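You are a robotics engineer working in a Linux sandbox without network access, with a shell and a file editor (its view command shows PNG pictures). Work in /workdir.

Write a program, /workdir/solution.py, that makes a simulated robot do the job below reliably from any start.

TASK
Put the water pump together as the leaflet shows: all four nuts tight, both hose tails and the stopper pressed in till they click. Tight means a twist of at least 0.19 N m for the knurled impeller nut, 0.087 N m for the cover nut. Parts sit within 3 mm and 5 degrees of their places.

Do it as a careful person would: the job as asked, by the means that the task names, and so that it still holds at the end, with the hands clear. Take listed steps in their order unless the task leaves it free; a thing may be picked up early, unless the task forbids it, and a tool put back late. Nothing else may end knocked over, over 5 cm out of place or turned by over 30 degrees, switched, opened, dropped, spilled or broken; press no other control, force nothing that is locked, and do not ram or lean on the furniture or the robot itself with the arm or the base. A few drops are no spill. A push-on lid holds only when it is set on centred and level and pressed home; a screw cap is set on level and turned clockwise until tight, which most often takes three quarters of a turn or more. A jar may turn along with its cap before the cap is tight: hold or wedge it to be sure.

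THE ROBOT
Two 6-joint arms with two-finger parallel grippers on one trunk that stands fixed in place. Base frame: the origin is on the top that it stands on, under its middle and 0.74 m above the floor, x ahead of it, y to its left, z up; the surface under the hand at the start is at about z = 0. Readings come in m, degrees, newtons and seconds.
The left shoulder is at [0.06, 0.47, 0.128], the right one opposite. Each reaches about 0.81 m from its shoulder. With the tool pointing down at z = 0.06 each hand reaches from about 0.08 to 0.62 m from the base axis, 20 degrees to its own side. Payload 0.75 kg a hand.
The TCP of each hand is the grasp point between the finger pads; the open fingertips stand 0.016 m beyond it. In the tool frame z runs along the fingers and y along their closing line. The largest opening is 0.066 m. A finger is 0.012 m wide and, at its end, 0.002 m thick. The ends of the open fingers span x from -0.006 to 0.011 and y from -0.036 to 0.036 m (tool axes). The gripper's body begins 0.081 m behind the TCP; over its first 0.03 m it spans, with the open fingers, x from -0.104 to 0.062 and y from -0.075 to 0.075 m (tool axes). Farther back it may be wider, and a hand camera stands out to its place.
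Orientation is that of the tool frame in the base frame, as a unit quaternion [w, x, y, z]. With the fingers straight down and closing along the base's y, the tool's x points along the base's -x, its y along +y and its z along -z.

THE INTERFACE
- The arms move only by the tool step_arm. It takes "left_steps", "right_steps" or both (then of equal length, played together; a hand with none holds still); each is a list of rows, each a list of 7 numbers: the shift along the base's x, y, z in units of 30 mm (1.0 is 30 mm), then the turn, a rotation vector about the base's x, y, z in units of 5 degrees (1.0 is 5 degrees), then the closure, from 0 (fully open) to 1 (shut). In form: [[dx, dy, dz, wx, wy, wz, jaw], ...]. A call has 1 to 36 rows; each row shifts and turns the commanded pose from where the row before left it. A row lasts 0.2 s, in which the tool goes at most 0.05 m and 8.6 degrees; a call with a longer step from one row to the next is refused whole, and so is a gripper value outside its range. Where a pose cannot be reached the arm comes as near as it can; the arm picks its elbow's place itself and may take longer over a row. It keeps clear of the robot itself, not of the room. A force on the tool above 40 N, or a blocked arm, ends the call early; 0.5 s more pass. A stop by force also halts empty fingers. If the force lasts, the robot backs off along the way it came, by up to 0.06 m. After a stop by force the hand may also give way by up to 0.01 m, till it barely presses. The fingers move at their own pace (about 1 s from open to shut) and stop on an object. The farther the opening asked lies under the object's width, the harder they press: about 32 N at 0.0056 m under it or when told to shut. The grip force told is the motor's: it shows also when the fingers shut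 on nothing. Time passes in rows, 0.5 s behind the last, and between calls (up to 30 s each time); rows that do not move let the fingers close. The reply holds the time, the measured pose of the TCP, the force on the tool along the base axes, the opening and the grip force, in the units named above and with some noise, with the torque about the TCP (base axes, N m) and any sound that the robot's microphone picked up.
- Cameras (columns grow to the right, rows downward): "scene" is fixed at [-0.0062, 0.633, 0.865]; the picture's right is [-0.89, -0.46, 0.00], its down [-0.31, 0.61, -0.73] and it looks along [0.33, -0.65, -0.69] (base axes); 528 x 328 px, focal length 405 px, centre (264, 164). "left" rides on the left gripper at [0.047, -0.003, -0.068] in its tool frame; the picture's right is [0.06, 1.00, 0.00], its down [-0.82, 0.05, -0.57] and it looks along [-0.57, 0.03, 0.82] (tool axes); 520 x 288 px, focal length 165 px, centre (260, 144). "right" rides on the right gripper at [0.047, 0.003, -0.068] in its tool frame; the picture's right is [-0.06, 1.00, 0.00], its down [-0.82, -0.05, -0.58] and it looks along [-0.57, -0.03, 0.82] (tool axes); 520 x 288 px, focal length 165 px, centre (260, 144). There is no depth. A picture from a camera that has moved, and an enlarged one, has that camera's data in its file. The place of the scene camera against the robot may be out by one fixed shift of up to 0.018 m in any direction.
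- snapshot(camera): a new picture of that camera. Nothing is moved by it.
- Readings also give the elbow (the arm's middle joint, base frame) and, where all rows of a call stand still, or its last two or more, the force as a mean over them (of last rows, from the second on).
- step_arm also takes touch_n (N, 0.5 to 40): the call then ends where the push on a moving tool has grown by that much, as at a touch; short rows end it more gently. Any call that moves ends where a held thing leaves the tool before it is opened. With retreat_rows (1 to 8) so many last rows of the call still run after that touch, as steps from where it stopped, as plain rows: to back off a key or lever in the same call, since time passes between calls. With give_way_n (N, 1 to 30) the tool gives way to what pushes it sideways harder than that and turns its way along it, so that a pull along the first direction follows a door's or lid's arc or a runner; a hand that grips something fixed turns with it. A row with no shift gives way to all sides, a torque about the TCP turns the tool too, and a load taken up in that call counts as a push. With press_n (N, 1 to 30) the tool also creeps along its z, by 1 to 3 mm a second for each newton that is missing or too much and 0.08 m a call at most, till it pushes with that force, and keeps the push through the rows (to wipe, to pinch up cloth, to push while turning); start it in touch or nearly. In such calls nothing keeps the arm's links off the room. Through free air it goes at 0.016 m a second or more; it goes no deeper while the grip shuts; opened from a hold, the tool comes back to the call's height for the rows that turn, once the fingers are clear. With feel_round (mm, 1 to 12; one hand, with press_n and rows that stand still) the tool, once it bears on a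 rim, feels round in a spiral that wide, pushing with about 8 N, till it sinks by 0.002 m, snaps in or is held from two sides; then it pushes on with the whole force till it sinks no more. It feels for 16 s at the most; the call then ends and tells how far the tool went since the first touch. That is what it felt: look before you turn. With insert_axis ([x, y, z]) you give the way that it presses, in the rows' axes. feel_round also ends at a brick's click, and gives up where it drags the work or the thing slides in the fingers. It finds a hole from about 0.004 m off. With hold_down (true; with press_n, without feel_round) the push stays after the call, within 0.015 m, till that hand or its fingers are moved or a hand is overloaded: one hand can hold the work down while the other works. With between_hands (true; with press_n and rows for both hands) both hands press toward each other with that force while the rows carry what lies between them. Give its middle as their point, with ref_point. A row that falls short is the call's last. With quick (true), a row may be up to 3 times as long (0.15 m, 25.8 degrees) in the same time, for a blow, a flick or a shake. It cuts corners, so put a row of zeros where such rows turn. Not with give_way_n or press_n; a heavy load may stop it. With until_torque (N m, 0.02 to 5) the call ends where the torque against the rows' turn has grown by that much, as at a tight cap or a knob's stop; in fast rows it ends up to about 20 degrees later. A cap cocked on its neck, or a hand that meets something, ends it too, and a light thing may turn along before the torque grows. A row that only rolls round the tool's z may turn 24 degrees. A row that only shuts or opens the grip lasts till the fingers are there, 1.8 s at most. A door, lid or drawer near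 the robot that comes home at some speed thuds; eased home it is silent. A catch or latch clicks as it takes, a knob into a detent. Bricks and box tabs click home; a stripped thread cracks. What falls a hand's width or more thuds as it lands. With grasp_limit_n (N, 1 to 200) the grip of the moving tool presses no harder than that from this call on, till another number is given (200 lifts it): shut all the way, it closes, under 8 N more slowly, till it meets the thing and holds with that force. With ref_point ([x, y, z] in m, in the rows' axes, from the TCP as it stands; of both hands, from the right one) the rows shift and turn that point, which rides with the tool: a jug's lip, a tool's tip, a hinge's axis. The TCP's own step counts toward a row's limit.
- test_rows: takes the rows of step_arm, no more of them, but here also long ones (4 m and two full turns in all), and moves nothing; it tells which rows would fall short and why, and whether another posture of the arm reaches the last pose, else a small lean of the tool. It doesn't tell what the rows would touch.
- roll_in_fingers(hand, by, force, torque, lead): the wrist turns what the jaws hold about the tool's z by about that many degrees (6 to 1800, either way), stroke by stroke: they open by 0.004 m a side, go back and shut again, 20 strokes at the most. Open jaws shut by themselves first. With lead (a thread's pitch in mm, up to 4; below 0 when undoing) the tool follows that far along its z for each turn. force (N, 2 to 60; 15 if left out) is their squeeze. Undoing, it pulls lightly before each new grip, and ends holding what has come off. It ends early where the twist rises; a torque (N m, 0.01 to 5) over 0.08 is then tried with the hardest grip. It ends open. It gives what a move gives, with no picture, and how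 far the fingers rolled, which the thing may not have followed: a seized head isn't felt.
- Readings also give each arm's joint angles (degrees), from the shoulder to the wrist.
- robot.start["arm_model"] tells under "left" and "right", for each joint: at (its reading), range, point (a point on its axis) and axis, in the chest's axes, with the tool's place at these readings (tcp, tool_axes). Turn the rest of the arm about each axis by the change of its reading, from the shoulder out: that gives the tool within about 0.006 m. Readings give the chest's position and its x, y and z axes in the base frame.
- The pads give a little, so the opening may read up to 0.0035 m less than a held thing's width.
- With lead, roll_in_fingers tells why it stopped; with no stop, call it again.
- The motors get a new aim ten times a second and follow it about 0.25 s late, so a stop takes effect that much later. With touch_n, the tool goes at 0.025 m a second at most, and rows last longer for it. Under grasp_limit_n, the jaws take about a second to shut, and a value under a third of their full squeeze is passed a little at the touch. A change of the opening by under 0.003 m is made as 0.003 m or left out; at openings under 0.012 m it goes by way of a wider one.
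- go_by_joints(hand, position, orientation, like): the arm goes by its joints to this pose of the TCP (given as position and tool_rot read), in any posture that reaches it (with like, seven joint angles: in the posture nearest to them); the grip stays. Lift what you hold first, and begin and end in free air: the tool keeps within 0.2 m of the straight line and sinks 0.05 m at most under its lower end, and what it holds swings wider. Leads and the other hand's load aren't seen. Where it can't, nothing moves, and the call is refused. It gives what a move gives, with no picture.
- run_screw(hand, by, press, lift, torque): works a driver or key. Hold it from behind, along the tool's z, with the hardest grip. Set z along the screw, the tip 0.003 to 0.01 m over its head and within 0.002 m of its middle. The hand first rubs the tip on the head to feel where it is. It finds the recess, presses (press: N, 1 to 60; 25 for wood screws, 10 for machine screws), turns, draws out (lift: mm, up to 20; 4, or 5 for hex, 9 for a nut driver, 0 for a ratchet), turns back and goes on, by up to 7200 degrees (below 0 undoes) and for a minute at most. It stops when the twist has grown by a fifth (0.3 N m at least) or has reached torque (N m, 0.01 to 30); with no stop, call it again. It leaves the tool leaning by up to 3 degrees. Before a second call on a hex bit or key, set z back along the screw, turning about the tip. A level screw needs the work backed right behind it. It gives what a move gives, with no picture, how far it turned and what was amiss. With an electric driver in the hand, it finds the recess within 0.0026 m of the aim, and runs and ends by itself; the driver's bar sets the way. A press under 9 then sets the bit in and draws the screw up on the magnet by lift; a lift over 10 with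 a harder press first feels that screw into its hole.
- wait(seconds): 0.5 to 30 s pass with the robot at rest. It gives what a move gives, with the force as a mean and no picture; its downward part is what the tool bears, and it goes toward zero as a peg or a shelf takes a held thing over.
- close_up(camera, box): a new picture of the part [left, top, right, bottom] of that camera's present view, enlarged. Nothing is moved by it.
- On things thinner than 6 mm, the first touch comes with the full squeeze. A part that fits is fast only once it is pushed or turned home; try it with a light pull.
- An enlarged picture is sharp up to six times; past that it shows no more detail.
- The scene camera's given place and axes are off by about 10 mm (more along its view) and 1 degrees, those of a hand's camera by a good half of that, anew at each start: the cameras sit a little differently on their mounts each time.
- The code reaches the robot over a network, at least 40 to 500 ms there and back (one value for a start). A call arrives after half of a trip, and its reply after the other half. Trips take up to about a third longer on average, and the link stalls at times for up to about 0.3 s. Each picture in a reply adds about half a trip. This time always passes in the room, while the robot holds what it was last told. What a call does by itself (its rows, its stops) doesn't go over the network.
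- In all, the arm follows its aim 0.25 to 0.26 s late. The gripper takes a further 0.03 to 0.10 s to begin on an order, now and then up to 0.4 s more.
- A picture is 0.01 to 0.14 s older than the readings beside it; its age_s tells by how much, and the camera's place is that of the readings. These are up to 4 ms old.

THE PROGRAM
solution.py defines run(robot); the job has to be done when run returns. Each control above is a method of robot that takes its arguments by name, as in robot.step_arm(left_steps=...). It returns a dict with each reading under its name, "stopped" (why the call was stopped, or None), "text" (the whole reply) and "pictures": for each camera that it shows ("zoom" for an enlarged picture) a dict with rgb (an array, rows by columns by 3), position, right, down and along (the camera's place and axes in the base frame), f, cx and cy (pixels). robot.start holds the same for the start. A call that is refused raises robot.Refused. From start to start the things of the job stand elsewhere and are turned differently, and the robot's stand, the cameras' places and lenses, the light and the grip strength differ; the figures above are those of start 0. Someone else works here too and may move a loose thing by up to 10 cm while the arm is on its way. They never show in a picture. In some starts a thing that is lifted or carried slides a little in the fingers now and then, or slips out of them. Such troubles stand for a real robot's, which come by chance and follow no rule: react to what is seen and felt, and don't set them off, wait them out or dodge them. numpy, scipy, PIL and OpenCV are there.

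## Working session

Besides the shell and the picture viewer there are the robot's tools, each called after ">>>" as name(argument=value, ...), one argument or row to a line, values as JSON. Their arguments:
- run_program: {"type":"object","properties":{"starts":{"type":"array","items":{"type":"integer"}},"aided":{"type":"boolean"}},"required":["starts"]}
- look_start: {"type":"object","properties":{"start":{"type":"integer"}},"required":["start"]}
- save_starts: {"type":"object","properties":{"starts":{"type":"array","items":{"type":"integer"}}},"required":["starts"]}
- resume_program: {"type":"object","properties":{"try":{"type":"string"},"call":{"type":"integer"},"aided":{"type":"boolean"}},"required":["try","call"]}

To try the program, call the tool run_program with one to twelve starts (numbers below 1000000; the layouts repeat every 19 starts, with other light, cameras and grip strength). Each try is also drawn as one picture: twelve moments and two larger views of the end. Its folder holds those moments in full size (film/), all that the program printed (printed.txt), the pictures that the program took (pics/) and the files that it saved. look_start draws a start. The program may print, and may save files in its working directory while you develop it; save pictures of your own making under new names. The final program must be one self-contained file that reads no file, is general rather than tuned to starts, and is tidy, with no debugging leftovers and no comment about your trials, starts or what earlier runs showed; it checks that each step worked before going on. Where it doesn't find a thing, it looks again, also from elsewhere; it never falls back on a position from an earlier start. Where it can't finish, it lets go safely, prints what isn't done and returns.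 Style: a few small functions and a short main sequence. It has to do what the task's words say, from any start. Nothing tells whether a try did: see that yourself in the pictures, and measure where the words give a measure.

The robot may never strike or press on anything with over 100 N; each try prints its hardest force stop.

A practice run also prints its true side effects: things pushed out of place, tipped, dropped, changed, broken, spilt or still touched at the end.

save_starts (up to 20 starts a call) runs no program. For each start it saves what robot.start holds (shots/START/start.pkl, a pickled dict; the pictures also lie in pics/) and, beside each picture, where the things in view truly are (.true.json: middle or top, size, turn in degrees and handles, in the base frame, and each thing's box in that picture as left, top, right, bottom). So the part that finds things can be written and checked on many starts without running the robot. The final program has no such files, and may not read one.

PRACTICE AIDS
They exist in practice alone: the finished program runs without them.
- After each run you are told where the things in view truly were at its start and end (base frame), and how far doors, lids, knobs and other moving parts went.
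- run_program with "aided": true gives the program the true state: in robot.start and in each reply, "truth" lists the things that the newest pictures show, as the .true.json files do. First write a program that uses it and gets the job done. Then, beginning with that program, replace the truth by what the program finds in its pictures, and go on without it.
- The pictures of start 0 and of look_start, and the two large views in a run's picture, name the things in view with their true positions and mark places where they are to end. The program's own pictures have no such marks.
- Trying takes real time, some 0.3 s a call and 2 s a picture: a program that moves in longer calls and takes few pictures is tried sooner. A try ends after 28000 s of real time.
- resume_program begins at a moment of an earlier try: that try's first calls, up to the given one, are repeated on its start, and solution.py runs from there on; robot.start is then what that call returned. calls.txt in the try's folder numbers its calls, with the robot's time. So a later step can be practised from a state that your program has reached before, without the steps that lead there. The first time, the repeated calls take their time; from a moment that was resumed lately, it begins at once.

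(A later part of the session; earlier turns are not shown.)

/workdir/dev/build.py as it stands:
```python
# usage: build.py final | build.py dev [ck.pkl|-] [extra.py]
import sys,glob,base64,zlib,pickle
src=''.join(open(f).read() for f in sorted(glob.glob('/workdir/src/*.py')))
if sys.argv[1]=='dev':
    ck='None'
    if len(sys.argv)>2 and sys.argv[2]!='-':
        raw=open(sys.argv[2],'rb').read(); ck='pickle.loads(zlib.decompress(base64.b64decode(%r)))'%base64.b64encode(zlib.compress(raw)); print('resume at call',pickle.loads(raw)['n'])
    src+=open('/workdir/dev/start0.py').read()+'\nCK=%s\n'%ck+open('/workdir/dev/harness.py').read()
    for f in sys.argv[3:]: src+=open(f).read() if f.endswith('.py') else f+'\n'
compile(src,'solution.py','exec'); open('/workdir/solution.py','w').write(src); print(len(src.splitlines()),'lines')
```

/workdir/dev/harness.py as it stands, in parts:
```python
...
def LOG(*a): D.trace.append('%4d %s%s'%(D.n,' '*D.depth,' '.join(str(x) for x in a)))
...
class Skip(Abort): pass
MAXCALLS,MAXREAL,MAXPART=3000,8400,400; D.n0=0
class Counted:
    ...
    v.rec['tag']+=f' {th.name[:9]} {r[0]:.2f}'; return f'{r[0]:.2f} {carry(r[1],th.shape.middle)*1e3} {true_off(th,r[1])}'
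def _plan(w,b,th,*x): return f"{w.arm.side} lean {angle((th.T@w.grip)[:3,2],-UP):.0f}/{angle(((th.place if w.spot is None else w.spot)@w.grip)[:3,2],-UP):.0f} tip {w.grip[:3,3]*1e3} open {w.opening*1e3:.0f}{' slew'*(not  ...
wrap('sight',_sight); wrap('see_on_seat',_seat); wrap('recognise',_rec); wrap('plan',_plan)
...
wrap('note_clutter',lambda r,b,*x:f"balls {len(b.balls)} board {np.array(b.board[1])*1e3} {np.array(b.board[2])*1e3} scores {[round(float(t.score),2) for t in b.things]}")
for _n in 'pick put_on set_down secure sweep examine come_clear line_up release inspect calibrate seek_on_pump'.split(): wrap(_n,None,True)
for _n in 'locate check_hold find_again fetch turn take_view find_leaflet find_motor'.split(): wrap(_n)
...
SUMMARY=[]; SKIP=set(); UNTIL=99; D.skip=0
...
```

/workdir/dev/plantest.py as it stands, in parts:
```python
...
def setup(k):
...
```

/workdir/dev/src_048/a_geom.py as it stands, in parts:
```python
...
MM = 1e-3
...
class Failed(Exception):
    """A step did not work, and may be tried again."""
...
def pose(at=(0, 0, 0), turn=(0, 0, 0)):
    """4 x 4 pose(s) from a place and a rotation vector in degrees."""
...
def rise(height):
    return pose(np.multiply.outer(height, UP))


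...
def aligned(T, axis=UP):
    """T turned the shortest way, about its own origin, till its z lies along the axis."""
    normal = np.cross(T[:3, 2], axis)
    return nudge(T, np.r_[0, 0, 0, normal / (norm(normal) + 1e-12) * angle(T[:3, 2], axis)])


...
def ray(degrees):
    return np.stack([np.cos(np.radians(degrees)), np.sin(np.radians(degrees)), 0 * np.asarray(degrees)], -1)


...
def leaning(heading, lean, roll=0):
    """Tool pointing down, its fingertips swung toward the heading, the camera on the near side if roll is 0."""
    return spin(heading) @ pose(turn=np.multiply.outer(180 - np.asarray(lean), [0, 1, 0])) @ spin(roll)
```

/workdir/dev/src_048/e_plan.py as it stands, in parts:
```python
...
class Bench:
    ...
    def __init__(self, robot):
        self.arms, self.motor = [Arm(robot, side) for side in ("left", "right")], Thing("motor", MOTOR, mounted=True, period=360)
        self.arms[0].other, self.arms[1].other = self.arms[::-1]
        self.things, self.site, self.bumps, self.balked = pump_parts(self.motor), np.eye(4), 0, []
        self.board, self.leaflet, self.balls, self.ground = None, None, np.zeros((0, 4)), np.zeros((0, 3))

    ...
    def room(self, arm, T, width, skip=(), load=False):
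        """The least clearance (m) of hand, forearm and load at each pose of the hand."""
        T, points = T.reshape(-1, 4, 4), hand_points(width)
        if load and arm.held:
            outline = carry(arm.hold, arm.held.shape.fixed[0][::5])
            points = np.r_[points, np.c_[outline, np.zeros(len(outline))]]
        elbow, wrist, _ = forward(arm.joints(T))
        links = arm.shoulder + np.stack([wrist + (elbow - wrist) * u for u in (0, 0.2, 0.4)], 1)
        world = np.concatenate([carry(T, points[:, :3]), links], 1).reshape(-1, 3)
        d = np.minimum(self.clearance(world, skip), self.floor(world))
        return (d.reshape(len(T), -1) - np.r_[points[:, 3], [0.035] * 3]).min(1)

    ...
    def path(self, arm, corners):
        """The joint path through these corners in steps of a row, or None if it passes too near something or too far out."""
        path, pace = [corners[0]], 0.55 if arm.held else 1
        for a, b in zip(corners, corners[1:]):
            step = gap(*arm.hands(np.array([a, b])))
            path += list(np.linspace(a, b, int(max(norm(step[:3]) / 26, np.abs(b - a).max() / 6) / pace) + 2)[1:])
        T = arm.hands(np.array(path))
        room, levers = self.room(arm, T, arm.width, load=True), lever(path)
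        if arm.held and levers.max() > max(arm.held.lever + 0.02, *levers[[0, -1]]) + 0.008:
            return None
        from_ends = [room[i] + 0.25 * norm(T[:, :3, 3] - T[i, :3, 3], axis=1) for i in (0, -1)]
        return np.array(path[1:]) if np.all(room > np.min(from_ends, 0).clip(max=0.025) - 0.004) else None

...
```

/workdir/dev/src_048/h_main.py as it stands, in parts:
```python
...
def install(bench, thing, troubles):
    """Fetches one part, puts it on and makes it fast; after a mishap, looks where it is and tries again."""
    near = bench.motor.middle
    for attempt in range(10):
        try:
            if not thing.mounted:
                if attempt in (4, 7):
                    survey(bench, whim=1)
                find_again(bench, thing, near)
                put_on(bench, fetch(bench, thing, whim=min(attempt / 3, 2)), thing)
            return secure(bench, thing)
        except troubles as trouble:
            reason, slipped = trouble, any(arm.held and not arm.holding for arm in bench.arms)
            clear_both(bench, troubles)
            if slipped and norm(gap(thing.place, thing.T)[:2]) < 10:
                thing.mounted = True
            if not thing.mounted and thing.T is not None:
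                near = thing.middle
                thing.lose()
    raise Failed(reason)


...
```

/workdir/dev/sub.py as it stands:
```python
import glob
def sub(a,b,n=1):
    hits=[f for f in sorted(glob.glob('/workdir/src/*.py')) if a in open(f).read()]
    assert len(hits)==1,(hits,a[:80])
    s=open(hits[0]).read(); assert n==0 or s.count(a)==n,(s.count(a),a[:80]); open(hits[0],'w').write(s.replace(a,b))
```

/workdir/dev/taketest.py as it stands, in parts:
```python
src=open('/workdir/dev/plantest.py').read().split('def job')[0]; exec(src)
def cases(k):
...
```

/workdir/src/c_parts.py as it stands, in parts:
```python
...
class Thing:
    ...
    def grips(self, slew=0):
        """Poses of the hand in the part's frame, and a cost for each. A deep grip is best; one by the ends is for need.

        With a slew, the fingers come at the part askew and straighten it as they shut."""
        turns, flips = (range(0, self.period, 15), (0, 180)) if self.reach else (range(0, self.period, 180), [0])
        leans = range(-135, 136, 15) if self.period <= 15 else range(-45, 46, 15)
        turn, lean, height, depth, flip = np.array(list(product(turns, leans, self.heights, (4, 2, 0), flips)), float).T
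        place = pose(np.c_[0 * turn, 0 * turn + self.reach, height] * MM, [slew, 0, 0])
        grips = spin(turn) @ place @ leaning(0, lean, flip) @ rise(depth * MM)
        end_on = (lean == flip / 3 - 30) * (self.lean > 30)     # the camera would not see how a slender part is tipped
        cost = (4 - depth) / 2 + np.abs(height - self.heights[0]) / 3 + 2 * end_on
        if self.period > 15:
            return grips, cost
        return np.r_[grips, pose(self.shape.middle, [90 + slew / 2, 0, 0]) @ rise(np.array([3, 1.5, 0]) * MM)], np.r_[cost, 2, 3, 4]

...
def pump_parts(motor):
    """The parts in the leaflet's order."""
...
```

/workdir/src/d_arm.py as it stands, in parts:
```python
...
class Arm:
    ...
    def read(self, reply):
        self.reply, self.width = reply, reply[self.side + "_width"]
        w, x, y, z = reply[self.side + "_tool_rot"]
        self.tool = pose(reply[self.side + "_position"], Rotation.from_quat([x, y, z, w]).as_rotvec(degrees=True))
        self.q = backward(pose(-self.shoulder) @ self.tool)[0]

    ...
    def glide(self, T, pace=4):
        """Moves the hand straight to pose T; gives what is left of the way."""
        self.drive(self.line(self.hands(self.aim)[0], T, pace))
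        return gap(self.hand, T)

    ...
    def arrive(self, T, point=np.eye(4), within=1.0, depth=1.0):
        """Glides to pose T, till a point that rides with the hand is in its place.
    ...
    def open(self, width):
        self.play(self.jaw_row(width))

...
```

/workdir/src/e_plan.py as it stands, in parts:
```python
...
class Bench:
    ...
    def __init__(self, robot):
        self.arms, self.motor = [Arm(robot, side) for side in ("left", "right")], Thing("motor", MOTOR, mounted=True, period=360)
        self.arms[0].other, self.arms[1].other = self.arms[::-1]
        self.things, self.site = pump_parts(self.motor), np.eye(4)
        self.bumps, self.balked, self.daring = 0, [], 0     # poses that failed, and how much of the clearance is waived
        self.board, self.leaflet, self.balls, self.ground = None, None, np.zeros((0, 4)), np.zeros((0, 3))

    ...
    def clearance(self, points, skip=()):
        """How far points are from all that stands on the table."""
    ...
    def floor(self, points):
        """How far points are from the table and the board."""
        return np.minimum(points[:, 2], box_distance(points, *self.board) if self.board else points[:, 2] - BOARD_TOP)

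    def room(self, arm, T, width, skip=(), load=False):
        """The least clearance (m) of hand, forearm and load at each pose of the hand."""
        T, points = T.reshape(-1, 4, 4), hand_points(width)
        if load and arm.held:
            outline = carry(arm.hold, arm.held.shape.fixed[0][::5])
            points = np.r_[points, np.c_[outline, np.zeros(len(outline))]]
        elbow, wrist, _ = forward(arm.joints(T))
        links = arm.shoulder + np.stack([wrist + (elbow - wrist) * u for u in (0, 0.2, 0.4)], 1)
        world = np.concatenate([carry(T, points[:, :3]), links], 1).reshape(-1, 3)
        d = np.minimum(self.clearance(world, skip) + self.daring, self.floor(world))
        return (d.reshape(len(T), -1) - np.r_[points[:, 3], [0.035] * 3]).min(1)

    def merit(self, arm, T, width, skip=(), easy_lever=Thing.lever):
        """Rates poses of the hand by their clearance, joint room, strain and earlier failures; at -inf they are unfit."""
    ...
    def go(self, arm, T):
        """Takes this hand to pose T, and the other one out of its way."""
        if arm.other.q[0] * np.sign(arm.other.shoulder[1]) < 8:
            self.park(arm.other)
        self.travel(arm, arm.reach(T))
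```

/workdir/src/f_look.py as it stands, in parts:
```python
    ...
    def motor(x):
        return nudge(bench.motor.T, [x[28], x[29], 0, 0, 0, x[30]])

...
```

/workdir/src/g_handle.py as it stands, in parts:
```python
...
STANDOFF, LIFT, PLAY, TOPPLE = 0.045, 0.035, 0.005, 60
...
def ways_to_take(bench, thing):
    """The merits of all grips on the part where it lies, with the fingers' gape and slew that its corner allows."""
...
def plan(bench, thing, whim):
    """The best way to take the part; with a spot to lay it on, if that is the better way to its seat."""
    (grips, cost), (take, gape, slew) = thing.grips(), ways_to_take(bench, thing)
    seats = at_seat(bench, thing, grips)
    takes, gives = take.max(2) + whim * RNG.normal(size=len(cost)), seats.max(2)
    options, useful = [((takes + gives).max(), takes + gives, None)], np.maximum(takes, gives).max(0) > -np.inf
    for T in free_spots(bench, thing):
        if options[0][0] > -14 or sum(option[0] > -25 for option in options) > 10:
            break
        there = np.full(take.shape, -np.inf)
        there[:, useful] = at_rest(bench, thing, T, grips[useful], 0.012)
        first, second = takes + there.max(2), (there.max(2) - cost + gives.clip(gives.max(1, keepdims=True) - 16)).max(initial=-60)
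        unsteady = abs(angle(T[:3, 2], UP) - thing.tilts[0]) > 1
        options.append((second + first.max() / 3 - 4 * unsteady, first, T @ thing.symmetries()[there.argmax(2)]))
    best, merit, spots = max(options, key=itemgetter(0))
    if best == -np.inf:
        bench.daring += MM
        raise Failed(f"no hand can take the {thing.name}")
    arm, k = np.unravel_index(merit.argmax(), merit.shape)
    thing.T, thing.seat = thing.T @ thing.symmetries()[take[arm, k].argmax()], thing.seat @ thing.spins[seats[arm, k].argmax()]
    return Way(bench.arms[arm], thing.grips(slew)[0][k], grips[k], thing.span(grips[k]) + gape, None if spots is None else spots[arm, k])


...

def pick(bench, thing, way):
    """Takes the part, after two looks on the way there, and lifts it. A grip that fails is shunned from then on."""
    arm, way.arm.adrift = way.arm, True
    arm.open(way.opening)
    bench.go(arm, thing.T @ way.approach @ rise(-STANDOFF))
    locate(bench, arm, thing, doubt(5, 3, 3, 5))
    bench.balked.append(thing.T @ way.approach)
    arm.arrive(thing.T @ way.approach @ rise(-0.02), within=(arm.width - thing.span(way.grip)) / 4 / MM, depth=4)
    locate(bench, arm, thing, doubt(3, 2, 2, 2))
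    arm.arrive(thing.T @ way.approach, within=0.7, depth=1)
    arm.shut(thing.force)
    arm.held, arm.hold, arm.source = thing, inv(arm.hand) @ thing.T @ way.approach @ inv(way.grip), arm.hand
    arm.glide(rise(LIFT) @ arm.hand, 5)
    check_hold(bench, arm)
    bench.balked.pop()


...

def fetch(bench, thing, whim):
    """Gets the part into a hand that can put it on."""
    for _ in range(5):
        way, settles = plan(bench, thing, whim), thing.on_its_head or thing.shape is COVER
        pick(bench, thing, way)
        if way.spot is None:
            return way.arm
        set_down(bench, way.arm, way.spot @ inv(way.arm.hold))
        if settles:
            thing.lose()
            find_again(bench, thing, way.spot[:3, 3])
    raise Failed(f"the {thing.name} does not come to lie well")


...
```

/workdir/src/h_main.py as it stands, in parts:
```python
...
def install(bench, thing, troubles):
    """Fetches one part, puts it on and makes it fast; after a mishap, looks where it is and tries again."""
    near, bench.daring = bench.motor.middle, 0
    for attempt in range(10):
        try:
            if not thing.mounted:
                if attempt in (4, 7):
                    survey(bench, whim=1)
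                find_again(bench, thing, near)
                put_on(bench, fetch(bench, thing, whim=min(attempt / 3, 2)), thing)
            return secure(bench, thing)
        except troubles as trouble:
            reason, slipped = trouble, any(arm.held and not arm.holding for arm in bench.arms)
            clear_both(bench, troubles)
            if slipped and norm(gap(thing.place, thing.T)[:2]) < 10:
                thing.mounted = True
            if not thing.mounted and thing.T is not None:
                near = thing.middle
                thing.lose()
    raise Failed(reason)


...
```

```bash
cd /workdir && cat > /tmp/e5.py <<'E'
exec(open('/workdir/dev/sub.py').read())
sub('''        self.things, self.site = pump_parts(self.motor), np.eye(4)
        self.bumps, self.balked, self.daring = 0, [], 0     # poses that failed, and how much of the clearance is waived
''','''        self.things, self.site, self.bumps, self.balked = pump_parts(self.motor), np.eye(4), 0, []
''')
sub('self.clearance(world, skip) + self.daring,','self.clearance(world, skip),')
sub('''        bench.daring += MM
        raise Failed(f"no hand can take the {thing.name}")''','''        return None''')
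sub('''    near, bench.daring = bench.motor.middle, 0
''','''    near = bench.motor.middle
''')
sub('"""The best way to take the part; with a spot','"""The best way to take the part, if there is any; with a spot')
sub('''def fetch(bench, thing, whim):''','''def rake(bench, thing):
    """Pushes a part along the floor with the shut fingers, out of a corner in which no hand can take it."""
    heading, lean, course = np.array(list(product(range(0, 360, 20), range(-45, 46, 15), range(0, 360, 15)))).T
    tips, behind = pose(thing.middle) @ leaning(heading, lean), thing.shape.radius + 0.009
    start, end = (pose(ray(course) * way) @ tips for way in (-behind, 0.05))
    ahead = np.minimum(bench.clearance(goals := thing.middle + ray(course) * (0.05 + behind), [thing]), 9 * bench.floor(goals))
    merits = [sum(bench.merit(arm, T, 0, [thing]) for T in (rise(LIFT) @ start, start, tips, end)) + 100 * ahead for arm in bench.arms]
    if np.max(merits) > -np.inf:
        which, best = np.unravel_index(np.argmax(merits), np.shape(merits))
        arm = bench.arms[which]
        arm.open(0)
        bench.go(arm, rise(LIFT) @ start[best])
        arm.arrive(start[best])
        arm.glide(end[best], 2)


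def fetch(bench, thing, whim):''')
sub('''        pick(bench, thing, way)
        if way.spot is None:''','''        if way is None:
            rake(bench, thing)
            raise Failed(f"no hand can take the {thing.name}")
        pick(bench, thing, way)
        if way.spot is None:''')
E
python3 /tmp/e5.py; cat > /tmp/t17.py <<'E'
src=open('/workdir/dev/plantest.py').read().split('def job')[0]; exec(src)
for k,i,c,ax in [(5,6,[191,21,5],[.4,-.9,0]),(11,0,[169,4,16.5],[0,0,1]),(18,7,[140,-21,5],[-.5,-.9,0]),(8,0,[134,-12,4.5],[0,0,1]),(7,0,[84,5,4.5],[0,0,1])]:
    b=setup(k); th=b.things[i]
    for t in b.things: t.T=t.place if b.things.index(t)<i else None
    th.T=pose(np.multiply(c,MM))@aligned(np.eye(4),np.array(ax)/norm(ax))@pose(-th.shape.middle)
    rec=[]
    for a in b.arms: a.open=lambda w:0; a.arrive=lambda T:rec.append(T); a.glide=lambda T,p:rec.append(T)
    b.go=lambda a,T:rec.append(a.side)
    for rep in range(3):
        rec.clear(); t=time.time(); rake(b,th)
        if not rec: print(k,'no rake'); break
        d=rec[2][:3,3]-rec[1][:3,3]; th.T=pose(d/norm(d)*.06)@th.T; m=ways_to_take(b,th)[0].max()
        print(k,rec[0],rec[1][:3,3]*1e3,rec[2][:3,3]*1e3,rec[1][:3,2],'%.1f s'%(time.time()-t),'then',m)
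        if m>-np.inf: break
E
OMP_NUM_THREADS=1 python3 /tmp/t17.py
```

```text
5 left [191.     1.22   5.  ] [191.  71.   5.] [ 0.47 -0.17 -0.87] 4.2 s then -inf
5 left [191.    61.22   5.  ] [191. 131.   5.] [ 0.26 -0.   -0.97] 3.9 s then -inf
5 left [191.   160.78   5.  ] [191.  91.   5.] [ 0.26 -0.   -0.97] 3.5 s then -inf
11 right [175.38  27.82  16.5 ] [156.06 -44.3   16.5 ] [ 0.38  0.32 -0.87] 3.0 s then -3.0945289499626623
18 no rake
8 no rake
7 no rake
```

```bash
cd /workdir && cat > /tmp/e6.py <<'E'
exec(open('/workdir/dev/sub.py').read())
s=open('/workdir/src/g_handle.py').read()
a=s.index('def rake('); b=s.index('def fetch(')
s=s[:a]+'''def rake(bench, thing):
    """Pushes a part along the floor with the shut fingers, out of a corner in which no hand can take it."""
    heading, lean, roll = np.array(list(product(range(0, 360, 20), (10, 20, 30, 40), range(0, 360, 20)))).T
    poses, behind, options = pose(thing.middle) @ leaning(heading, lean, roll), thing.shape.radius + 0.009, []
    for arm in bench.arms:
        tips = poses[np.argsort(bench.merit(arm, poses, 0, [thing]))[-60:]]
        for course in ray(np.arange(0, 360, 10)):
            start, end, goal = pose(-behind * course) @ tips, pose(0.05 * course) @ tips, thing.middle + [(0.05 + behind) * course]
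            merit = sum(bench.merit(arm, T, 0, [thing]) for T in (rise(LIFT) @ start, start, tips, end))
            options.append((merit.max() + 100 * bench.clearance(goal, [thing])[0], arm, start[merit.argmax()], end[merit.argmax()]))
    merit, arm, start, end = max(options, key=itemgetter(0))
    if merit > -np.inf:
        arm.open(0)
        bench.go(arm, rise(LIFT) @ start)
        arm.arrive(start)
        arm.glide(end, 2)


'''+s[b:]
open('/workdir/src/g_handle.py','w').write(s)
sub('''        return np.r_[grips, pose(self.shape.middle, [90 + slew / 2, 0, 0]) @ rise(np.array([3, 1.5, 0]) * MM)], np.r_[cost, 2, 3, 4]''',
'''        shifts = np.array([(0, 0, 3), (0, 0, 1.5), (0, 0, 0), (3, 0, 1.5), (-3, 0, 1.5)]) * MM
        return np.r_[grips, pose(self.shape.middle, [90 + slew / 2, 0, 0]) @ pose(shifts)], np.r_[cost, 2, 3, 4, 7, 7]''')
E
python3 /tmp/e6.py; OMP_NUM_THREADS=1 python3 /tmp/t17.py
```

```text
5 left [194.44   1.52   5.  ] [182.32  70.24   5.  ] [ 0.34  0.   -0.94] 3.3 s then -4.9551684443642205
11 left [173.28  28.29  16.5 ] [160.32 -45.24  16.5 ] [ 0.34  0.   -0.94] 2.8 s then -3.235930016759948
18 right [140.    -1.22   5.  ] [140. -71.   5.] [ 0.13  0.11 -0.98] 3.8 s then -13.787511903039059
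8 right [134.    12.66   4.5 ] [134.  -62.    4.5] [ 0.06  0.34 -0.94] 2.6 s then -3.228992403102679
7 no rake
```

```bash
cd /workdir && cat >> dev/drop.py <<'E'
RAKE=set(); _fetch4=fetch
def fetch(b,th,whim):
    if th.name in RAKE:
        RAKE.remove(th.name); SUMMARY.append('R'); LOG('RAKE',th.middle*1e3); rake(b,th); raise Failed('raked')
    return _fetch4(b,th,whim)
_run4=run
def run(robot):
    r=np.random.default_rng(int(robot.start['pictures']['scene']['rgb'].sum())+2)
    if r.random()<RAKES: RAKE.update(t.name for t in pump_parts(None) if r.random()<.3 and t.shape.radius<.04)
    _run4(robot)
RAKES=0
E
sed -i 's/^def _plan(w,b,th,\*x): return f/def _plan(w,b,th,*x): return "NO WAY" if w is None else f/; s/MAXCALLS,MAXREAL,MAXPART=3000,8400,400/MAXCALLS,MAXREAL,MAXPART=3000,7000,700/; s/calibrate seek_on_pump/calibrate seek_on_pump rake/' dev/harness.py
python3 dev/build.py dev - dev/drop.py "SHARE,EACH,FLIPS,RAKES=0.3,0.2,0.1,0.3" && time OMP_NUM_THREADS=1 python3 dev/smoke.py 39 2>&1 | tail -5
```

```text
1953 lines
 436   stroke_plan cover nut 3 right lean 20 stroke 48
 487   press_plan stopper left lean 8
 515   press_plan black hose tail left lean 0
 533   !! check_hold Failed('the orange hose tail is not in the fingers')
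 539   press_plan orange hose tail left lean 8
real	0m22.287s
user	0m21.808s
sys	0m0.205s
```

```bash
cd /workdir && OMP_NUM_THREADS=1 python3 dev/smoke.py 39 2>&1 | grep -v "_plan" | head -8 | cut -c1-220
```

```text
['0:p1', '1:p1P1', '2:p1', '3:p1s1', '4:p1', '5:k2p1', '6:p1s1', '7:s1!1', '8:s1!1', '9:k2p1P1', '10:p1P1', '11:P1!1', '12:p1']
 395   !! check_hold Failed('the cover nut 2 is not in the fingers')
 428   !! check_hold Failed('the cover nut 3 is not in the fingers')
 533   !! check_hold Failed('the orange hose tail is not in the fingers')
```

>>> run_program(
  starts=[115,105,107,109,110,111,113,108,120,103,119,106],
  aided=true,
)

```text
start 115: the program ran to its end; ended at 2484 s after 1178 calls; force stops 0; side effects: none; picture: runs/049_start115/film.png
truly, at the start (base frame, m): ceramic seal ring middle [0.205, 0.304, 0.016], turned 176.0 degrees; sprung shaft seal middle [0.224, 0.128, 0.019], turned 120.0 degrees; brass impeller middle [0.251, 0.384, 0.019], turned -95.0 degrees; pump gasket middle [0.4, 0.295, 0.026], turned -90.0 degrees; pump cover middle [0.316, -0.238, 0.046], turned 69.0 degrees; inlet strainer middle [0.341, 0.15, 0.028], turned 99.0 degrees; knurled impeller nut middle [0.493, 0.328, 0.018], turned 173.0 degrees; cover nut middle [0.273, -0.046, 0.017], turned -177.0 degrees; cover nut middle [0.202, -0.131, 0.017], turned 65.0 degrees; cover nut middle [0.212, -0.267, 0.017], turned -177.0 degrees; black hose tail middle [0.182, 0.072, 0.013], turned 170.0 degrees; orange hose tail middle [0.429, -0.25, 0.026], turned -68.0 degrees; priming stopper middle [0.211, -0.313, 0.007], turned -107.0 degrees; pump motor middle [0.33, 0.05, 0.098], turned -90.0 degrees; gasket rest middle [0.4,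 0.295, 0.018], turned -90.0 degrees; pump work board middle [0.475, 0.05, 0.006], turned -90.0 degrees
truly, at the end (base frame, m): ceramic seal ring middle [0.33, 0.05, 0.141], turned -32.0 degrees; sprung shaft seal middle [0.331, 0.049, 0.153], turned 95.0 degrees; brass impeller middle [0.33, 0.049, 0.166], turned 112.0 degrees; pump gasket middle [0.33, 0.05, 0.138], turned -90.0 degrees; pump cover middle [0.33, 0.049, 0.174], turned -90.0 degrees; inlet strainer middle [0.33, 0.067, 0.234], turned 171.0 degrees; knurled impeller nut middle [0.331, 0.049, 0.179], turned 177.0 degrees; cover nut middle [0.306, 0.092, 0.157], turned 137.0 degrees; cover nut middle [0.306, 0.007, 0.157], turned -174.0 degrees; cover nut middle [0.38, 0.049, 0.157], turned -119.0 degrees; black hose tail middle [0.33, 0.066, 0.217], turned 85.0 degrees; orange hose tail middle [0.33, 0.031, 0.217], turned -88.0 degrees; priming stopper middle [0.354, 0.049, 0.207], turned -172.0 degrees; gasket rest middle [0.4, 0.295, 0.018], turned -90.0 degrees
0:p1 1:p1P1 2:p1 3:p4s1 4:p1 5:k2p1 6:p3s1 7:p1s1 8:p1s1 9:k2p1P1 10:p2P1 11:p1P1 12:p1 real 3051

start 105: the program ran to its end; ended at 2718 s after 1197 calls; force stops 0; side effects: none; picture: runs/049_start105/film.png
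truly, at the start (base frame, m): ceramic seal ring middle [0.308, -0.236, 0.016], turned 131.0 degrees; sprung shaft seal middle [0.48, 0.02, 0.019], turned 0.0 degrees; brass impeller middle [0.278, 0.268, 0.019], turned -14.0 degrees; pump gasket middle [0.4, 0.195, 0.026], turned -90.0 degrees; pump cover middle [0.362, -0.37, 0.046], turned -83.0 degrees; inlet strainer middle [0.29, 0.197, 0.028], turned 8.0 degrees; knurled impeller nut middle [0.241, 0.101, 0.018], turned -17.0 degrees; cover nut middle [0.334, 0.044, 0.017], turned -175.0 degrees; cover nut middle [0.185, -0.004, 0.005], turned -117.0 degrees; cover nut middle [0.216, -0.093, 0.017], turned -176.0 degrees; black hose tail middle [0.374, -0.226, 0.026], turned 158.0 degrees; orange hose tail middle [0.22, -0.284, 0.026], turned 139.0 degrees; priming stopper middle [0.277, -0.163, 0.019], turned -128.0 degrees; pump motor middle [0.33, -0.05, 0.098], turned -90.0 degrees; gasket rest middle [0.4, 0.195, 0.018], turned -90.0 degrees; pump work board middle [0.475, -0.05, 0.006], turned -90.0 degrees
truly, at the end (base frame, m): ceramic seal ring middle [0.331, -0.05, 0.141], turned -94.0 degrees; sprung shaft seal middle [0.331, -0.049, 0.153], turned 6.0 degrees; brass impeller middle [0.331, -0.049, 0.166], turned 135.0 degrees; pump gasket middle [0.331, -0.049, 0.138], turned 149.0 degrees; pump cover middle [0.33, -0.048, 0.174], turned -90.0 degrees; inlet strainer middle [0.33, -0.031, 0.234], turned -79.0 degrees; knurled impeller nut middle [0.33, -0.049, 0.179], turned -92.0 degrees; cover nut middle [0.306, -0.007, 0.157], turned 157.0 degrees; cover nut middle [0.379, -0.049, 0.157], turned -109.0 degrees; black hose tail middle [0.33, -0.031, 0.217], turned -176.0 degrees; orange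 hose tail middle [0.33, -0.066, 0.217], turned -118.0 degrees; priming stopper middle [0.354, -0.048, 0.207], turned 174.0 degrees
0:p1 1:p1P1 2:p1 3:p1s1 4:p1 5:k2p2!2 6:p1s1 7:p5s1 8:p1s1 9:k2p1P1 10:p1P1 11:p1P1 12:p1 real 3307

start 107: the program ran to its end; ended at 2701 s after 1153 calls; force stops 0; side effects: none; picture: runs/049_start107/film.png
truly, at the start (base frame, m): ceramic seal ring middle [0.137, 0.315, 0.004], turned -56.0 degrees; sprung shaft seal middle [0.173, -0.102, 0.019], turned 162.0 degrees; brass impeller middle [0.141, 0.199, 0.016], turned 115.0 degrees; pump gasket middle [0.35, 0.195, 0.026], turned -90.0 degrees; pump cover middle [0.328, -0.318, 0.046], turned -95.0 degrees; inlet strainer middle [0.252, 0.15, 0.028], turned -149.0 degrees; knurled impeller nut middle [0.28, 0.312, 0.012], turned 173.0 degrees; cover nut middle [0.196, -0.299, 0.017], turned -175.0 degrees; cover nut middle [0.315, -0.412, 0.005], turned -150.0 degrees; black hose tail middle [0.119, -0.007, 0.014], turned -166.0 degrees; orange hose tail middle [0.13, -0.318, 0.015], turned -127.0 degrees; priming stopper middle [0.363, -0.207, 0.019], turned 169.0 degrees; pump motor middle [0.28, -0.05, 0.098], turned -90.0 degrees; gasket rest middle [0.35, 0.195, 0.018], turned -90.0 degrees; pump work board middle [0.425, -0.05, 0.006], turned -90.0 degrees; pump leaflet middle [0.594, 0.08, 0.145], turned -90.0 degrees
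truly, at the end (base frame, m): pump gasket middle [0.28, -0.048, 0.138], turned 30.0 degrees; pump cover middle [0.28, -0.048, 0.174], turned -90.0 degrees; inlet strainer middle [0.28, -0.03, 0.234], turned 132.0 degrees; knurled impeller nut middle [0.281, -0.049, 0.179], turned -32.0 degrees; black hose tail middle [0.28, -0.031, 0.217], turned -58.0 degrees; orange hose tail middle [0.28, -0.066, 0.217], turned -35.0 degrees; priming stopper middle [0.304, -0.048, 0.207], turned 91.0 degrees; nut driver middle [0.45, -0.25, 0.027], turned -90.0 degrees; gasket rest middle [0.35, 0.195, 0.018], turned -90.0 degrees
0:p1 1:p1P1 2:p1 3:k2p1s1 4:p1 5:p1 R 6:p1s1 7:p1s1 8:p1s1 R 9:p1P1 10:p2P1 11:p4P1 12:p1 real 3559

start 109: the program ran to its end; ended at 2729 s after 1233 calls; force stops 0; side effects: wet end cover is still touched; picture: runs/049_start109/film.png
truly, at the start (base frame, m): ceramic seal ring middle [0.266, 0.172, 0.016], turned -84.0 degrees; sprung shaft seal middle [0.329, 0.19, 0.019], turned 179.0 degrees; brass impeller middle [0.14, 0.34, 0.016], turned 164.0 degrees; pump gasket middle [0.35, 0.295, 0.026], turned -90.0 degrees; pump cover middle [0.346, -0.222, 0.046], turned 19.0 degrees; inlet strainer middle [0.212, 0.347, 0.028], turned 36.0 degrees; knurled impeller nut middle [0.223, -0.121, 0.018], turned 97.0 degrees; cover nut middle [0.169, -0.131, 0.017], turned -176.0 degrees; cover nut middle [0.432, 0.036, 0.017], turned -176.0 degrees; cover nut middle [0.18, 0.125, 0.017], turned -175.0 degrees; black hose tail middle [0.403, 0.17, 0.026], turned -17.0 degrees; orange hose tail middle [0.435, 0.083, 0.026], turned -29.0 degrees; priming stopper middle [0.352, -0.123, 0.019], turned 134.0 degrees;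 pump motor middle [0.28, 0.05, 0.098], turned -90.0 degrees; gasket rest middle [0.35, 0.295, 0.018], turned -90.0 degrees; pump leaflet middle [0.594, 0.18, 0.145], turned -90.0 degrees
truly, at the end (base frame, m): ceramic seal ring middle [0.281, 0.05, 0.141], turned -177.0 degrees; sprung shaft seal middle [0.281, 0.049, 0.153], turned 112.0 degrees; brass impeller middle [0.28, 0.05, 0.166], turned -107.0 degrees; pump gasket middle [0.281, 0.05, 0.139], turned -91.0 degrees; pump cover middle [0.165, 0.227, 0.308], turned -71.0 degrees; inlet strainer middle [0.212, 0.347, 0.028], turned 36.0 degrees; knurled impeller nut middle [0.281, 0.05, 0.179], turned 159.0 degrees; cover nut middle [0.17, -0.131, 0.017], turned 180.0 degrees; cover nut middle [0.433, 0.036, 0.017], turned 179.0 degrees; cover nut middle [0.181, 0.125, 0.017], turned -180.0 degrees; black hose tail middle [0.404, 0.175, 0.026], turned 75.0 degrees; orange hose tail middle [0.433, 0.078, 0.026], turned -116.0 degrees; priming stopper middle [0.35, -0.123, 0.019], turned -177.0 degrees; pump motor middle [0.281, 0.05, 0.098], turned -90.0 degrees; gasket rest middle [0.35, 0.295, 0.018], turned -90.0 degrees
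0:k2p1!1 1:p1P1 2:p1 3:p1s1 4:p1 SKIP 5:k13!9 ABORT real 2738

start 110: the program ran to its end; ended at 2662 s after 1215 calls; force stops 0; side effects: none; picture: runs/049_start110/film.png
truly, at the start (base frame, m): ceramic seal ring middle [0.38, 0.055, 0.016], turned -166.0 degrees; sprung shaft seal middle [0.214, 0.29, 0.019], turned -88.0 degrees; brass impeller middle [0.234, 0.221, 0.019], turned -34.0 degrees; pump gasket middle [0.4, 0.195, 0.026], turned -90.0 degrees; pump cover middle [0.302, -0.336, 0.046], turned -112.0 degrees; inlet strainer middle [0.217, -0.12, 0.028], turned -15.0 degrees; knurled impeller nut middle [0.468, 0.074, 0.018], turned 55.0 degrees; cover nut middle [0.185, 0.017, 0.005], turned 107.0 degrees; cover nut middle [0.203, -0.394, 0.017], turned 46.0 degrees; black hose tail middle [0.182, -0.174, 0.015], turned 129.0 degrees; orange hose tail middle [0.466, -0.049, 0.026], turned -174.0 degrees; priming stopper middle [0.435, -0.39, 0.019], turned -119.0 degrees; pump motor middle [0.33, -0.05, 0.098], turned -90.0 degrees; nut driver middle [0.5, -0.25, 0.027], turned -90.0 degrees; pump work board middle [0.475, -0.05, 0.006], turned -90.0 degrees; gasket rest middle [0.4, 0.195, 0.018], turned -90.0 degrees
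truly, at the end (base frame, m): ceramic seal ring middle [0.331, -0.049, 0.141], turned -128.0 degrees; brass impeller middle [0.331, -0.05, 0.166], turned -127.0 degrees; pump gasket middle [0.33, -0.049, 0.138], turned 151.0 degrees; pump cover middle [0.33, -0.048, 0.174], turned -90.0 degrees; inlet strainer middle [0.33, -0.031, 0.234], turned 59.0 degrees; knurled impeller nut middle [0.33, -0.049, 0.179], turned 82.0 degrees; cover nut middle [0.306, -0.007, 0.157], turned 151.0 degrees; black hose tail middle [0.33, -0.031, 0.217], turned 152.0 degrees; orange hose tail middle [0.331, -0.066, 0.217], turned 4.0 degrees; priming stopper middle [0.355, -0.048, 0.207], turned -179.0 degrees
0:p1 1:p1P1 2:p1 3:p1s1 4:p1 5:p1 D 6:k3p1s1!1 7:k2p3s1 8:p1s1 9:p1P1 10:p1P1 11:k3p1P1!1 12:p1 real 3192

start 111: the program ran to its end; ended at 3458 s after 1374 calls; force stops 0; side effects: none; picture: runs/049_start111/film.png
truly, at the start (base frame, m): ceramic seal ring middle [0.476, 0.221, 0.016], turned 48.0 degrees; sprung shaft seal middle [0.208, -0.013, 0.019], turned -90.0 degrees; brass impeller middle [0.263, 0.405, 0.017], turned 26.0 degrees; pump gasket middle [0.4, 0.295, 0.026], turned -90.0 degrees; pump cover middle [0.189, -0.25, 0.045], turned -3.0 degrees; inlet strainer middle [0.332, 0.432, 0.012], turned -174.0 degrees; knurled impeller nut middle [0.47, 0.067, 0.018], turned 40.0 degrees; cover nut middle [0.237, 0.187, 0.017], turned -177.0 degrees; cover nut middle [0.318, -0.236, 0.017], turned -176.0 degrees; black hose tail middle [0.431, 0.148, 0.026], turned -102.0 degrees; orange hose tail middle [0.453, -0.117, 0.026], turned -107.0 degrees; priming stopper middle [0.442, -0.071, 0.019], turned 60.0 degrees; pump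 motor middle [0.33, 0.05, 0.098], turned -90.0 degrees; gasket rest middle [0.4, 0.295, 0.018], turned -90.0 degrees; nut driver middle [0.5, -0.15, 0.027], turned -90.0 degrees; pump work board middle [0.475, 0.05, 0.006], turned -90.0 degrees
truly, at the end (base frame, m): ceramic seal ring middle [0.331, 0.049, 0.141], turned 22.0 degrees; sprung shaft seal middle [0.331, 0.049, 0.153], turned -84.0 degrees; brass impeller middle [0.331, 0.05, 0.166], turned -137.0 degrees; pump gasket middle [0.33, 0.049, 0.138], turned 150.0 degrees; pump cover middle [0.331, 0.049, 0.174], turned -91.0 degrees; inlet strainer middle [0.332, 0.066, 0.234], turned 143.0 degrees; knurled impeller nut middle [0.331, 0.05, 0.179], turned 48.0 degrees; cover nut middle [0.38, 0.05, 0.157], turned 44.0 degrees; cover nut middle [0.306, 0.007, 0.157], turned -174.0 degrees; black hose tail middle [0.331, 0.067, 0.217], turned -133.0 degrees; orange hose tail middle [0.331, 0.032, 0.217], turned -58.0 degrees; priming stopper middle [0.355, 0.049, 0.207], turned -122.0 degrees; gasket rest middle [0.4, 0.295, 0.018], turned -90.0 degrees
0:p1 1:p1P1 2:p1 3:k2p2s1!1 4:p1 5:k3p1 6:p1s1 7:k2p1s1 8:p3s1 9:k2p1P1 10:k2p1P1 11:p1P1 12:p1 real 3951

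start 113: the program ran to its end; ended at 2858 s after 1259 calls; force stops 0; side effects: none; picture: runs/049_start113/film.png
truly, at the start (base frame, m): ceramic seal ring middle [0.435, 0.074, 0.016], turned 15.0 degrees; sprung shaft seal middle [0.325, 0.132, 0.019], turned 107.0 degrees; brass impeller middle [0.238, 0.321, 0.019], turned 43.0 degrees; pump gasket middle [0.35, 0.245, 0.026], turned -90.0 degrees; pump cover middle [0.35, -0.255, 0.046], turned -90.0 degrees; inlet strainer middle [0.164, -0.11, 0.028], turned -5.0 degrees; knurled impeller nut middle [0.142, -0.021, 0.012], turned -94.0 degrees; cover nut middle [0.416, -0.133, 0.017], turned -177.0 degrees; cover nut middle [0.229, -0.251, 0.017], turned -176.0 degrees; cover nut middle [0.45, -0.036, 0.017], turned -176.0 degrees; black hose tail middle [0.153, -0.23, 0.026], turned 150.0 degrees; orange hose tail middle [0.37, 0.106, 0.026], turned 6.0 degrees; priming stopper middle [0.265, -0.254, 0.019], turned -165.0 degrees; pump motor middle [0.28, 0.0, 0.098], turned -90.0 degrees; gasket rest middle [0.35, 0.245, 0.018], turned -90.0 degrees; nut driver middle [0.45, -0.2, 0.027], turned -90.0 degrees
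truly, at the end (base frame, m): ceramic seal ring middle [0.28, 0.0, 0.141], turned 7.0 degrees; sprung shaft seal middle [0.28, -0.001, 0.153], turned -100.0 degrees; brass impeller middle [0.28, 0.0, 0.166], turned -115.0 degrees; pump gasket middle [0.28, -0.001, 0.138], turned 150.0 degrees; pump cover middle [0.281, 0.0, 0.174], turned -91.0 degrees; inlet strainer middle [0.281, 0.017, 0.234], turned 50.0 degrees; cover nut middle [0.329, 0.0, 0.157], turned -38.0 degrees; cover nut middle [0.255, -0.043, 0.157], turned -174.0 degrees; black hose tail middle [0.281, 0.017, 0.217], turned -160.0 degrees; orange hose tail middle [0.281, -0.018, 0.217], turned 0.0 degrees; priming stopper middle [0.305, -0.001, 0.207], turned -88.0 degrees; gasket rest middle [0.35, 0.245, 0.018], turned -90.0 degrees
0:p1 R 1:p1P1 2:p1 3:k3p1s1 4:p1 5:p1 6:k2p1s1 7:p1s1 8:p3s1 R 9:p2P1 10:p1P1 R 11:k2p1P1 12:p1 real 3449

start 108: the program ran to its end; ended at 4066 s after 1770 calls; force stops 1, the hardest at 40 N; side effects: none; picture: runs/049_start108/film.png
truly, at the start (base frame, m): ceramic seal ring middle [0.217, -0.14, 0.016], turned -28.0 degrees; sprung shaft seal middle [0.39, 0.174, 0.019], turned -117.0 degrees; brass impeller middle [0.165, 0.32, 0.019], turned -18.0 degrees; pump gasket middle [0.35, 0.295, 0.026], turned -90.0 degrees; pump cover middle [0.35, -0.205, 0.046], turned -90.0 degrees; inlet strainer middle [0.137, 0.199, 0.016], turned -129.0 degrees; knurled impeller nut middle [0.44, 0.114, 0.018], turned 158.0 degrees; cover nut middle [0.407, 0.029, 0.017], turned -176.0 degrees; cover nut middle [0.296, -0.109, 0.017], turned -177.0 degrees; black hose tail middle [0.383, -0.055, 0.026], turned -69.0 degrees; orange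 hose tail middle [0.159, -0.274, 0.026], turned 49.0 degrees; priming stopper middle [0.156, -0.218, 0.019], turned 61.0 degrees; pump motor middle [0.28, 0.05, 0.098], turned -90.0 degrees; nut driver middle [0.45, -0.15, 0.027], turned -90.0 degrees; gasket rest middle [0.35, 0.295, 0.018], turned -90.0 degrees; pump work board middle [0.425, 0.05, 0.006], turned -90.0 degrees
truly, at the end (base frame, m): ceramic seal ring middle [0.281, 0.049, 0.141], turned 45.0 degrees; sprung shaft seal middle [0.281, 0.049, 0.153], turned 81.0 degrees; brass impeller middle [0.281, 0.049, 0.166], turned 113.0 degrees; pump gasket middle [0.28, 0.05, 0.138], turned -31.0 degrees; pump cover middle [0.28, 0.05, 0.174], turned -90.0 degrees; inlet strainer middle [0.28, 0.068, 0.234], turned -2.0 degrees; knurled impeller nut middle [0.281, 0.049, 0.179], turned 143.0 degrees; cover nut middle [0.256, 0.007, 0.157], turned 151.0 degrees; cover nut middle [0.33, 0.049, 0.157], turned -69.0 degrees; black hose tail middle [0.28, 0.068, 0.217], turned -137.0 degrees; orange hose tail middle [0.28, 0.033, 0.217], turned -90.0 degrees; priming stopper middle [0.304, 0.05, 0.207], turned -81.0 degrees; gasket rest middle [0.35, 0.295, 0.018], turned -90.0 degrees
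0:p1 D 1:k4p1P2!2 2:p1 3:p1s1 D 4:k2p2!1 5:k2p1 6:p2s1 7:p1s1 8:k2p1s1 9:k2p2P1 10:p1P1 11:p1P1 12:p2 real 4343

start 120: the program ran to its end; ended at 3412 s after 1498 calls; force stops 0; side effects: none; picture: runs/049_start120/film.png
truly, at the start (base frame, m): ceramic seal ring middle [0.429, 0.164, 0.016], turned 175.0 degrees; sprung shaft seal middle [0.231, 0.193, 0.019], turned 46.0 degrees; brass impeller middle [0.139, 0.113, 0.016], turned 84.0 degrees; pump gasket middle [0.35, 0.245, 0.026], turned -90.0 degrees; pump cover middle [0.206, -0.317, 0.046], turned -40.0 degrees; inlet strainer middle [0.177, 0.006, 0.028], turned -71.0 degrees; knurled impeller nut middle [0.288, 0.363, 0.012], turned 3.0 degrees; cover nut middle [0.277, 0.159, 0.017], turned -173.0 degrees; cover nut middle [0.125, -0.215, 0.005], turned -79.0 degrees; cover nut middle [0.362, -0.334, 0.017], turned -174.0 degrees; black hose tail middle [0.129, -0.074, 0.013], turned 171.0 degrees; orange hose tail middle [0.375, 0.104, 0.026], turned -115.0 degrees; priming stopper middle [0.247, -0.124, 0.019], turned 23.0 degrees; gasket rest middle [0.35, 0.245, 0.018], turned -90.0 degrees; pump motor middle [0.28, 0.0, 0.098], turned -90.0 degrees; pump leaflet middle [0.594, 0.13, 0.145], turned -90.0 degrees
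truly, at the end (base frame, m): ceramic seal ring middle [0.28, 0.0, 0.141], turned 143.0 degrees; sprung shaft seal middle [0.281, 0.001, 0.153], turned 52.0 degrees; pump gasket middle [0.28, -0.001, 0.138], turned 151.0 degrees; pump cover middle [0.28, 0.001, 0.174], turned -89.0 degrees; inlet strainer middle [0.28, 0.018, 0.234], turned -38.0 degrees; knurled impeller nut middle [0.28, 0.0, 0.179], turned 121.0 degrees; cover nut middle [0.329, 0.0, 0.157], turned -14.0 degrees; cover nut middle [0.256, -0.043, 0.157], turned 135.0 degrees; black hose tail middle [0.28, 0.018, 0.217], turned 0.0 degrees; orange hose tail middle [0.28, -0.017, 0.217], turned -164.0 degrees; priming stopper middle [0.304, 0.001, 0.207], turned -58.0 degrees; gasket rest middle [0.35, 0.245, 0.018], turned -89.0 degrees
F 0:k2p1!2 F 1:k2p1P1 F 2:k5p1!2 3:k2p1s1 4:p6 5:k2p1 6:p1s1 7:p1s1 8:p3s1 9:p1P1 10:k2p2P1 11:k2p1P1 12:p1 real 4138

start 103: the program ran to its end; ended at 3021 s after 1292 calls; force stops 1, the hardest at 41 N; side effects: none; picture: runs/049_start103/film.png
truly, at the start (base frame, m): ceramic seal ring middle [0.236, 0.354, 0.014], turned -104.0 degrees; sprung shaft seal middle [0.442, 0.267, 0.019], turned 15.0 degrees; brass impeller middle [0.154, 0.101, 0.019], turned 118.0 degrees; pump gasket middle [0.35, 0.245, 0.026], turned -90.0 degrees; pump cover middle [0.348, -0.358, 0.045], turned 108.0 degrees; inlet strainer middle [0.123, 0.028, 0.012], turned 95.0 degrees; knurled impeller nut middle [0.239, 0.144, 0.018], turned 103.0 degrees; cover nut middle [0.303, -0.104, 0.017], turned -173.0 degrees; cover nut middle [0.23, -0.103, 0.017], turned -174.0 degrees; black hose tail middle [0.162, -0.067, 0.026], turned -78.0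 degrees; orange hose tail middle [0.285, -0.21, 0.026], turned 93.0 degrees; priming stopper middle [0.418, -0.059, 0.019], turned 112.0 degrees; pump motor middle [0.28, 0.0, 0.098], turned -90.0 degrees; gasket rest middle [0.35, 0.245, 0.018], turned -90.0 degrees; pump leaflet middle [0.594, 0.13, 0.145], turned -90.0 degrees; pump work board middle [0.425, 0.0, 0.006], turned -90.0 degrees
truly, at the end (base frame, m): ceramic seal ring middle [0.28, 0.0, 0.141], turned 8.0 degrees; sprung shaft seal middle [0.281, 0.001, 0.153], turned 28.0 degrees; pump gasket middle [0.28, 0.002, 0.138], turned 150.0 degrees; pump cover middle [0.28, 0.002, 0.174], turned -90.0 degrees; inlet strainer middle [0.28, 0.02, 0.234], turned -127.0 degrees; knurled impeller nut middle [0.281, 0.001, 0.179], turned 79.0 degrees; cover nut middle [0.256, -0.042, 0.157], turned -178.0 degrees; cover nut middle [0.33, 0.001, 0.157], turned -76.0 degrees; black hose tail middle [0.28, 0.02, 0.217], turned 151.0 degrees; orange hose tail middle [0.28, -0.015, 0.217], turned -153.0 degrees; priming stopper middle [0.304, 0.002, 0.207], turned -74.0 degrees; gasket rest middle [0.35, 0.245, 0.018], turned -90.0 degrees
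0:k4p1!2 1:p1P1!1 2:p1 3:p1s1 4:p1 5:p1 6:p1s1 7:k2p1s1 8:p1s1 R 9:p1P1 10:p1P1 R 11:k3p1P1!1 12:k2p1 real 3558

start 119: the program ran to its end; ended at 2818 s after 1197 calls; force stops 0; side effects: none; picture: runs/049_start119/film.png
truly, at the start (base frame, m): ceramic seal ring middle [0.33, 0.161, 0.016], turned 92.0 degrees; sprung shaft seal middle [0.211, 0.036, 0.019], turned -85.0 degrees; brass impeller middle [0.196, 0.386, 0.018], turned 71.0 degrees; pump gasket middle [0.4, 0.295, 0.026], turned -90.0 degrees; pump cover middle [0.36, -0.312, 0.044], turned 91.0 degrees; inlet strainer middle [0.445, 0.104, 0.028], turned 164.0 degrees; knurled impeller nut middle [0.2, 0.097, 0.018], turned -13.0 degrees; cover nut middle [0.327, -0.06, 0.017], turned -176.0 degrees; cover nut middle [0.376, -0.189, 0.017], turned -176.0 degrees; cover nut middle [0.43, -0.06, 0.017], turned -176.0 degrees; black hose tail middle [0.49, 0.168, 0.026], turned 157.0 degrees; orange hose tail middle [0.448, 0.058, 0.026], turned 104.0 degrees; priming stopper middle [0.239, -0.275, 0.019], turned -132.0 degrees; pump motor middle [0.33, 0.05, 0.098], turned -90.0 degrees; gasket rest middle [0.4, 0.295, 0.018], turned -90.0 degrees; nut driver middle [0.5, -0.15, 0.027], turned -90.0 degrees
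truly, at the end (base frame, m): ceramic seal ring middle [0.33, 0.051, 0.141], turned 98.0 degrees; sprung shaft seal middle [0.331, 0.05, 0.153], turned -173.0 degrees; brass impeller middle [0.33, 0.051, 0.166], turned -179.0 degrees; pump gasket middle [0.329, 0.051, 0.138], turned 150.0 degrees; pump cover middle [0.33, 0.049, 0.174], turned -90.0 degrees; inlet strainer middle [0.33, 0.067, 0.234], turned 166.0 degrees; knurled impeller nut middle [0.33, 0.051, 0.179], turned -109.0 degrees; cover nut middle [0.379, 0.051, 0.157], turned 46.0 degrees; cover nut middle [0.306, 0.093, 0.157], turned -174.0 degrees; black hose tail middle [0.33, 0.067, 0.217], turned 152.0 degrees; orange hose tail middle [0.33, 0.032, 0.217], turned -146.0 degrees; priming stopper middle [0.354, 0.049, 0.207], turned -137.0 degrees; gasket rest middle [0.4, 0.295, 0.018], turned -90.0 degrees
0:p1 1:p1P1 2:p1 3:p1s1 4:p1 5:k2p1 6:k2p1s1 7:p1s1 8:k2p1s1 9:p1P1 10:p1P1 11:k2p1P1 12:p1 real 3399

start 106: the program ran to its end; ended at 3047 s after 1423 calls; force stops 1, the hardest at 40 N; side effects: none; picture: runs/049_start106/film.png
truly, at the start (base frame, m): ceramic seal ring middle [0.33, -0.135, 0.016], turned 39.0 degrees; sprung shaft seal middle [0.441, 0.254, 0.019], turned -77.0 degrees; brass impeller middle [0.14, 0.299, 0.016], turned -159.0 degrees; pump gasket middle [0.35, 0.245, 0.026], turned -90.0 degrees; pump cover middle [0.301, -0.307, 0.046], turned 0.0 degrees; inlet strainer middle [0.401, 0.114, 0.028], turned 7.0 degrees; knurled impeller nut middle [0.196, -0.146, 0.018], turned -10.0 degrees; cover nut middle [0.182, -0.093, 0.017], turned -175.0 degrees; cover nut middle [0.138, -0.23, 0.005], turned 141.0 degrees; cover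 nut middle [0.162, -0.003, 0.017], turned -175.0 degrees; black hose tail middle [0.214, -0.295, 0.026], turned 1.0 degrees; orange hose tail middle [0.243, -0.19, 0.026], turned 36.0 degrees; priming stopper middle [0.303, -0.212, 0.019], turned 136.0 degrees; pump motor middle [0.28, 0.0, 0.098], turned -90.0 degrees; nut driver middle [0.45, -0.2, 0.027], turned -90.0 degrees; gasket rest middle [0.35, 0.245, 0.018], turned -90.0 degrees
truly, at the end (base frame, m): sprung shaft seal middle [0.28, 0.0, 0.153], turned 125.0 degrees; pump gasket middle [0.28, 0.0, 0.138], turned 151.0 degrees; pump cover middle [0.279, 0.0, 0.174], turned -90.0 degrees; inlet strainer middle [0.279, 0.018, 0.234], turned 44.0 degrees; cover nut middle [0.256, -0.042, 0.157], turned 156.0 degrees; cover nut middle [0.329, 0.0, 0.157], turned -76.0 degrees; black hose tail middle [0.279, 0.017, 0.217], turned -176.0 degrees; orange hose tail middle [0.279, -0.018, 0.217], turned 4.0 degrees; priming stopper middle [0.303, 0.0, 0.207], turned -60.0 degrees; gasket rest middle [0.35, 0.245, 0.018], turned -90.0 degrees
0:p1 R 1:p1P1 2:p1 R 3:p1s1 4:p1 5:p1 R 6:k4p3s4!5 7:k2p1s1 8:p3s1 9:p1P1 10:p1P1 R 11:k2p1P1 12:p1 real 3566
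```

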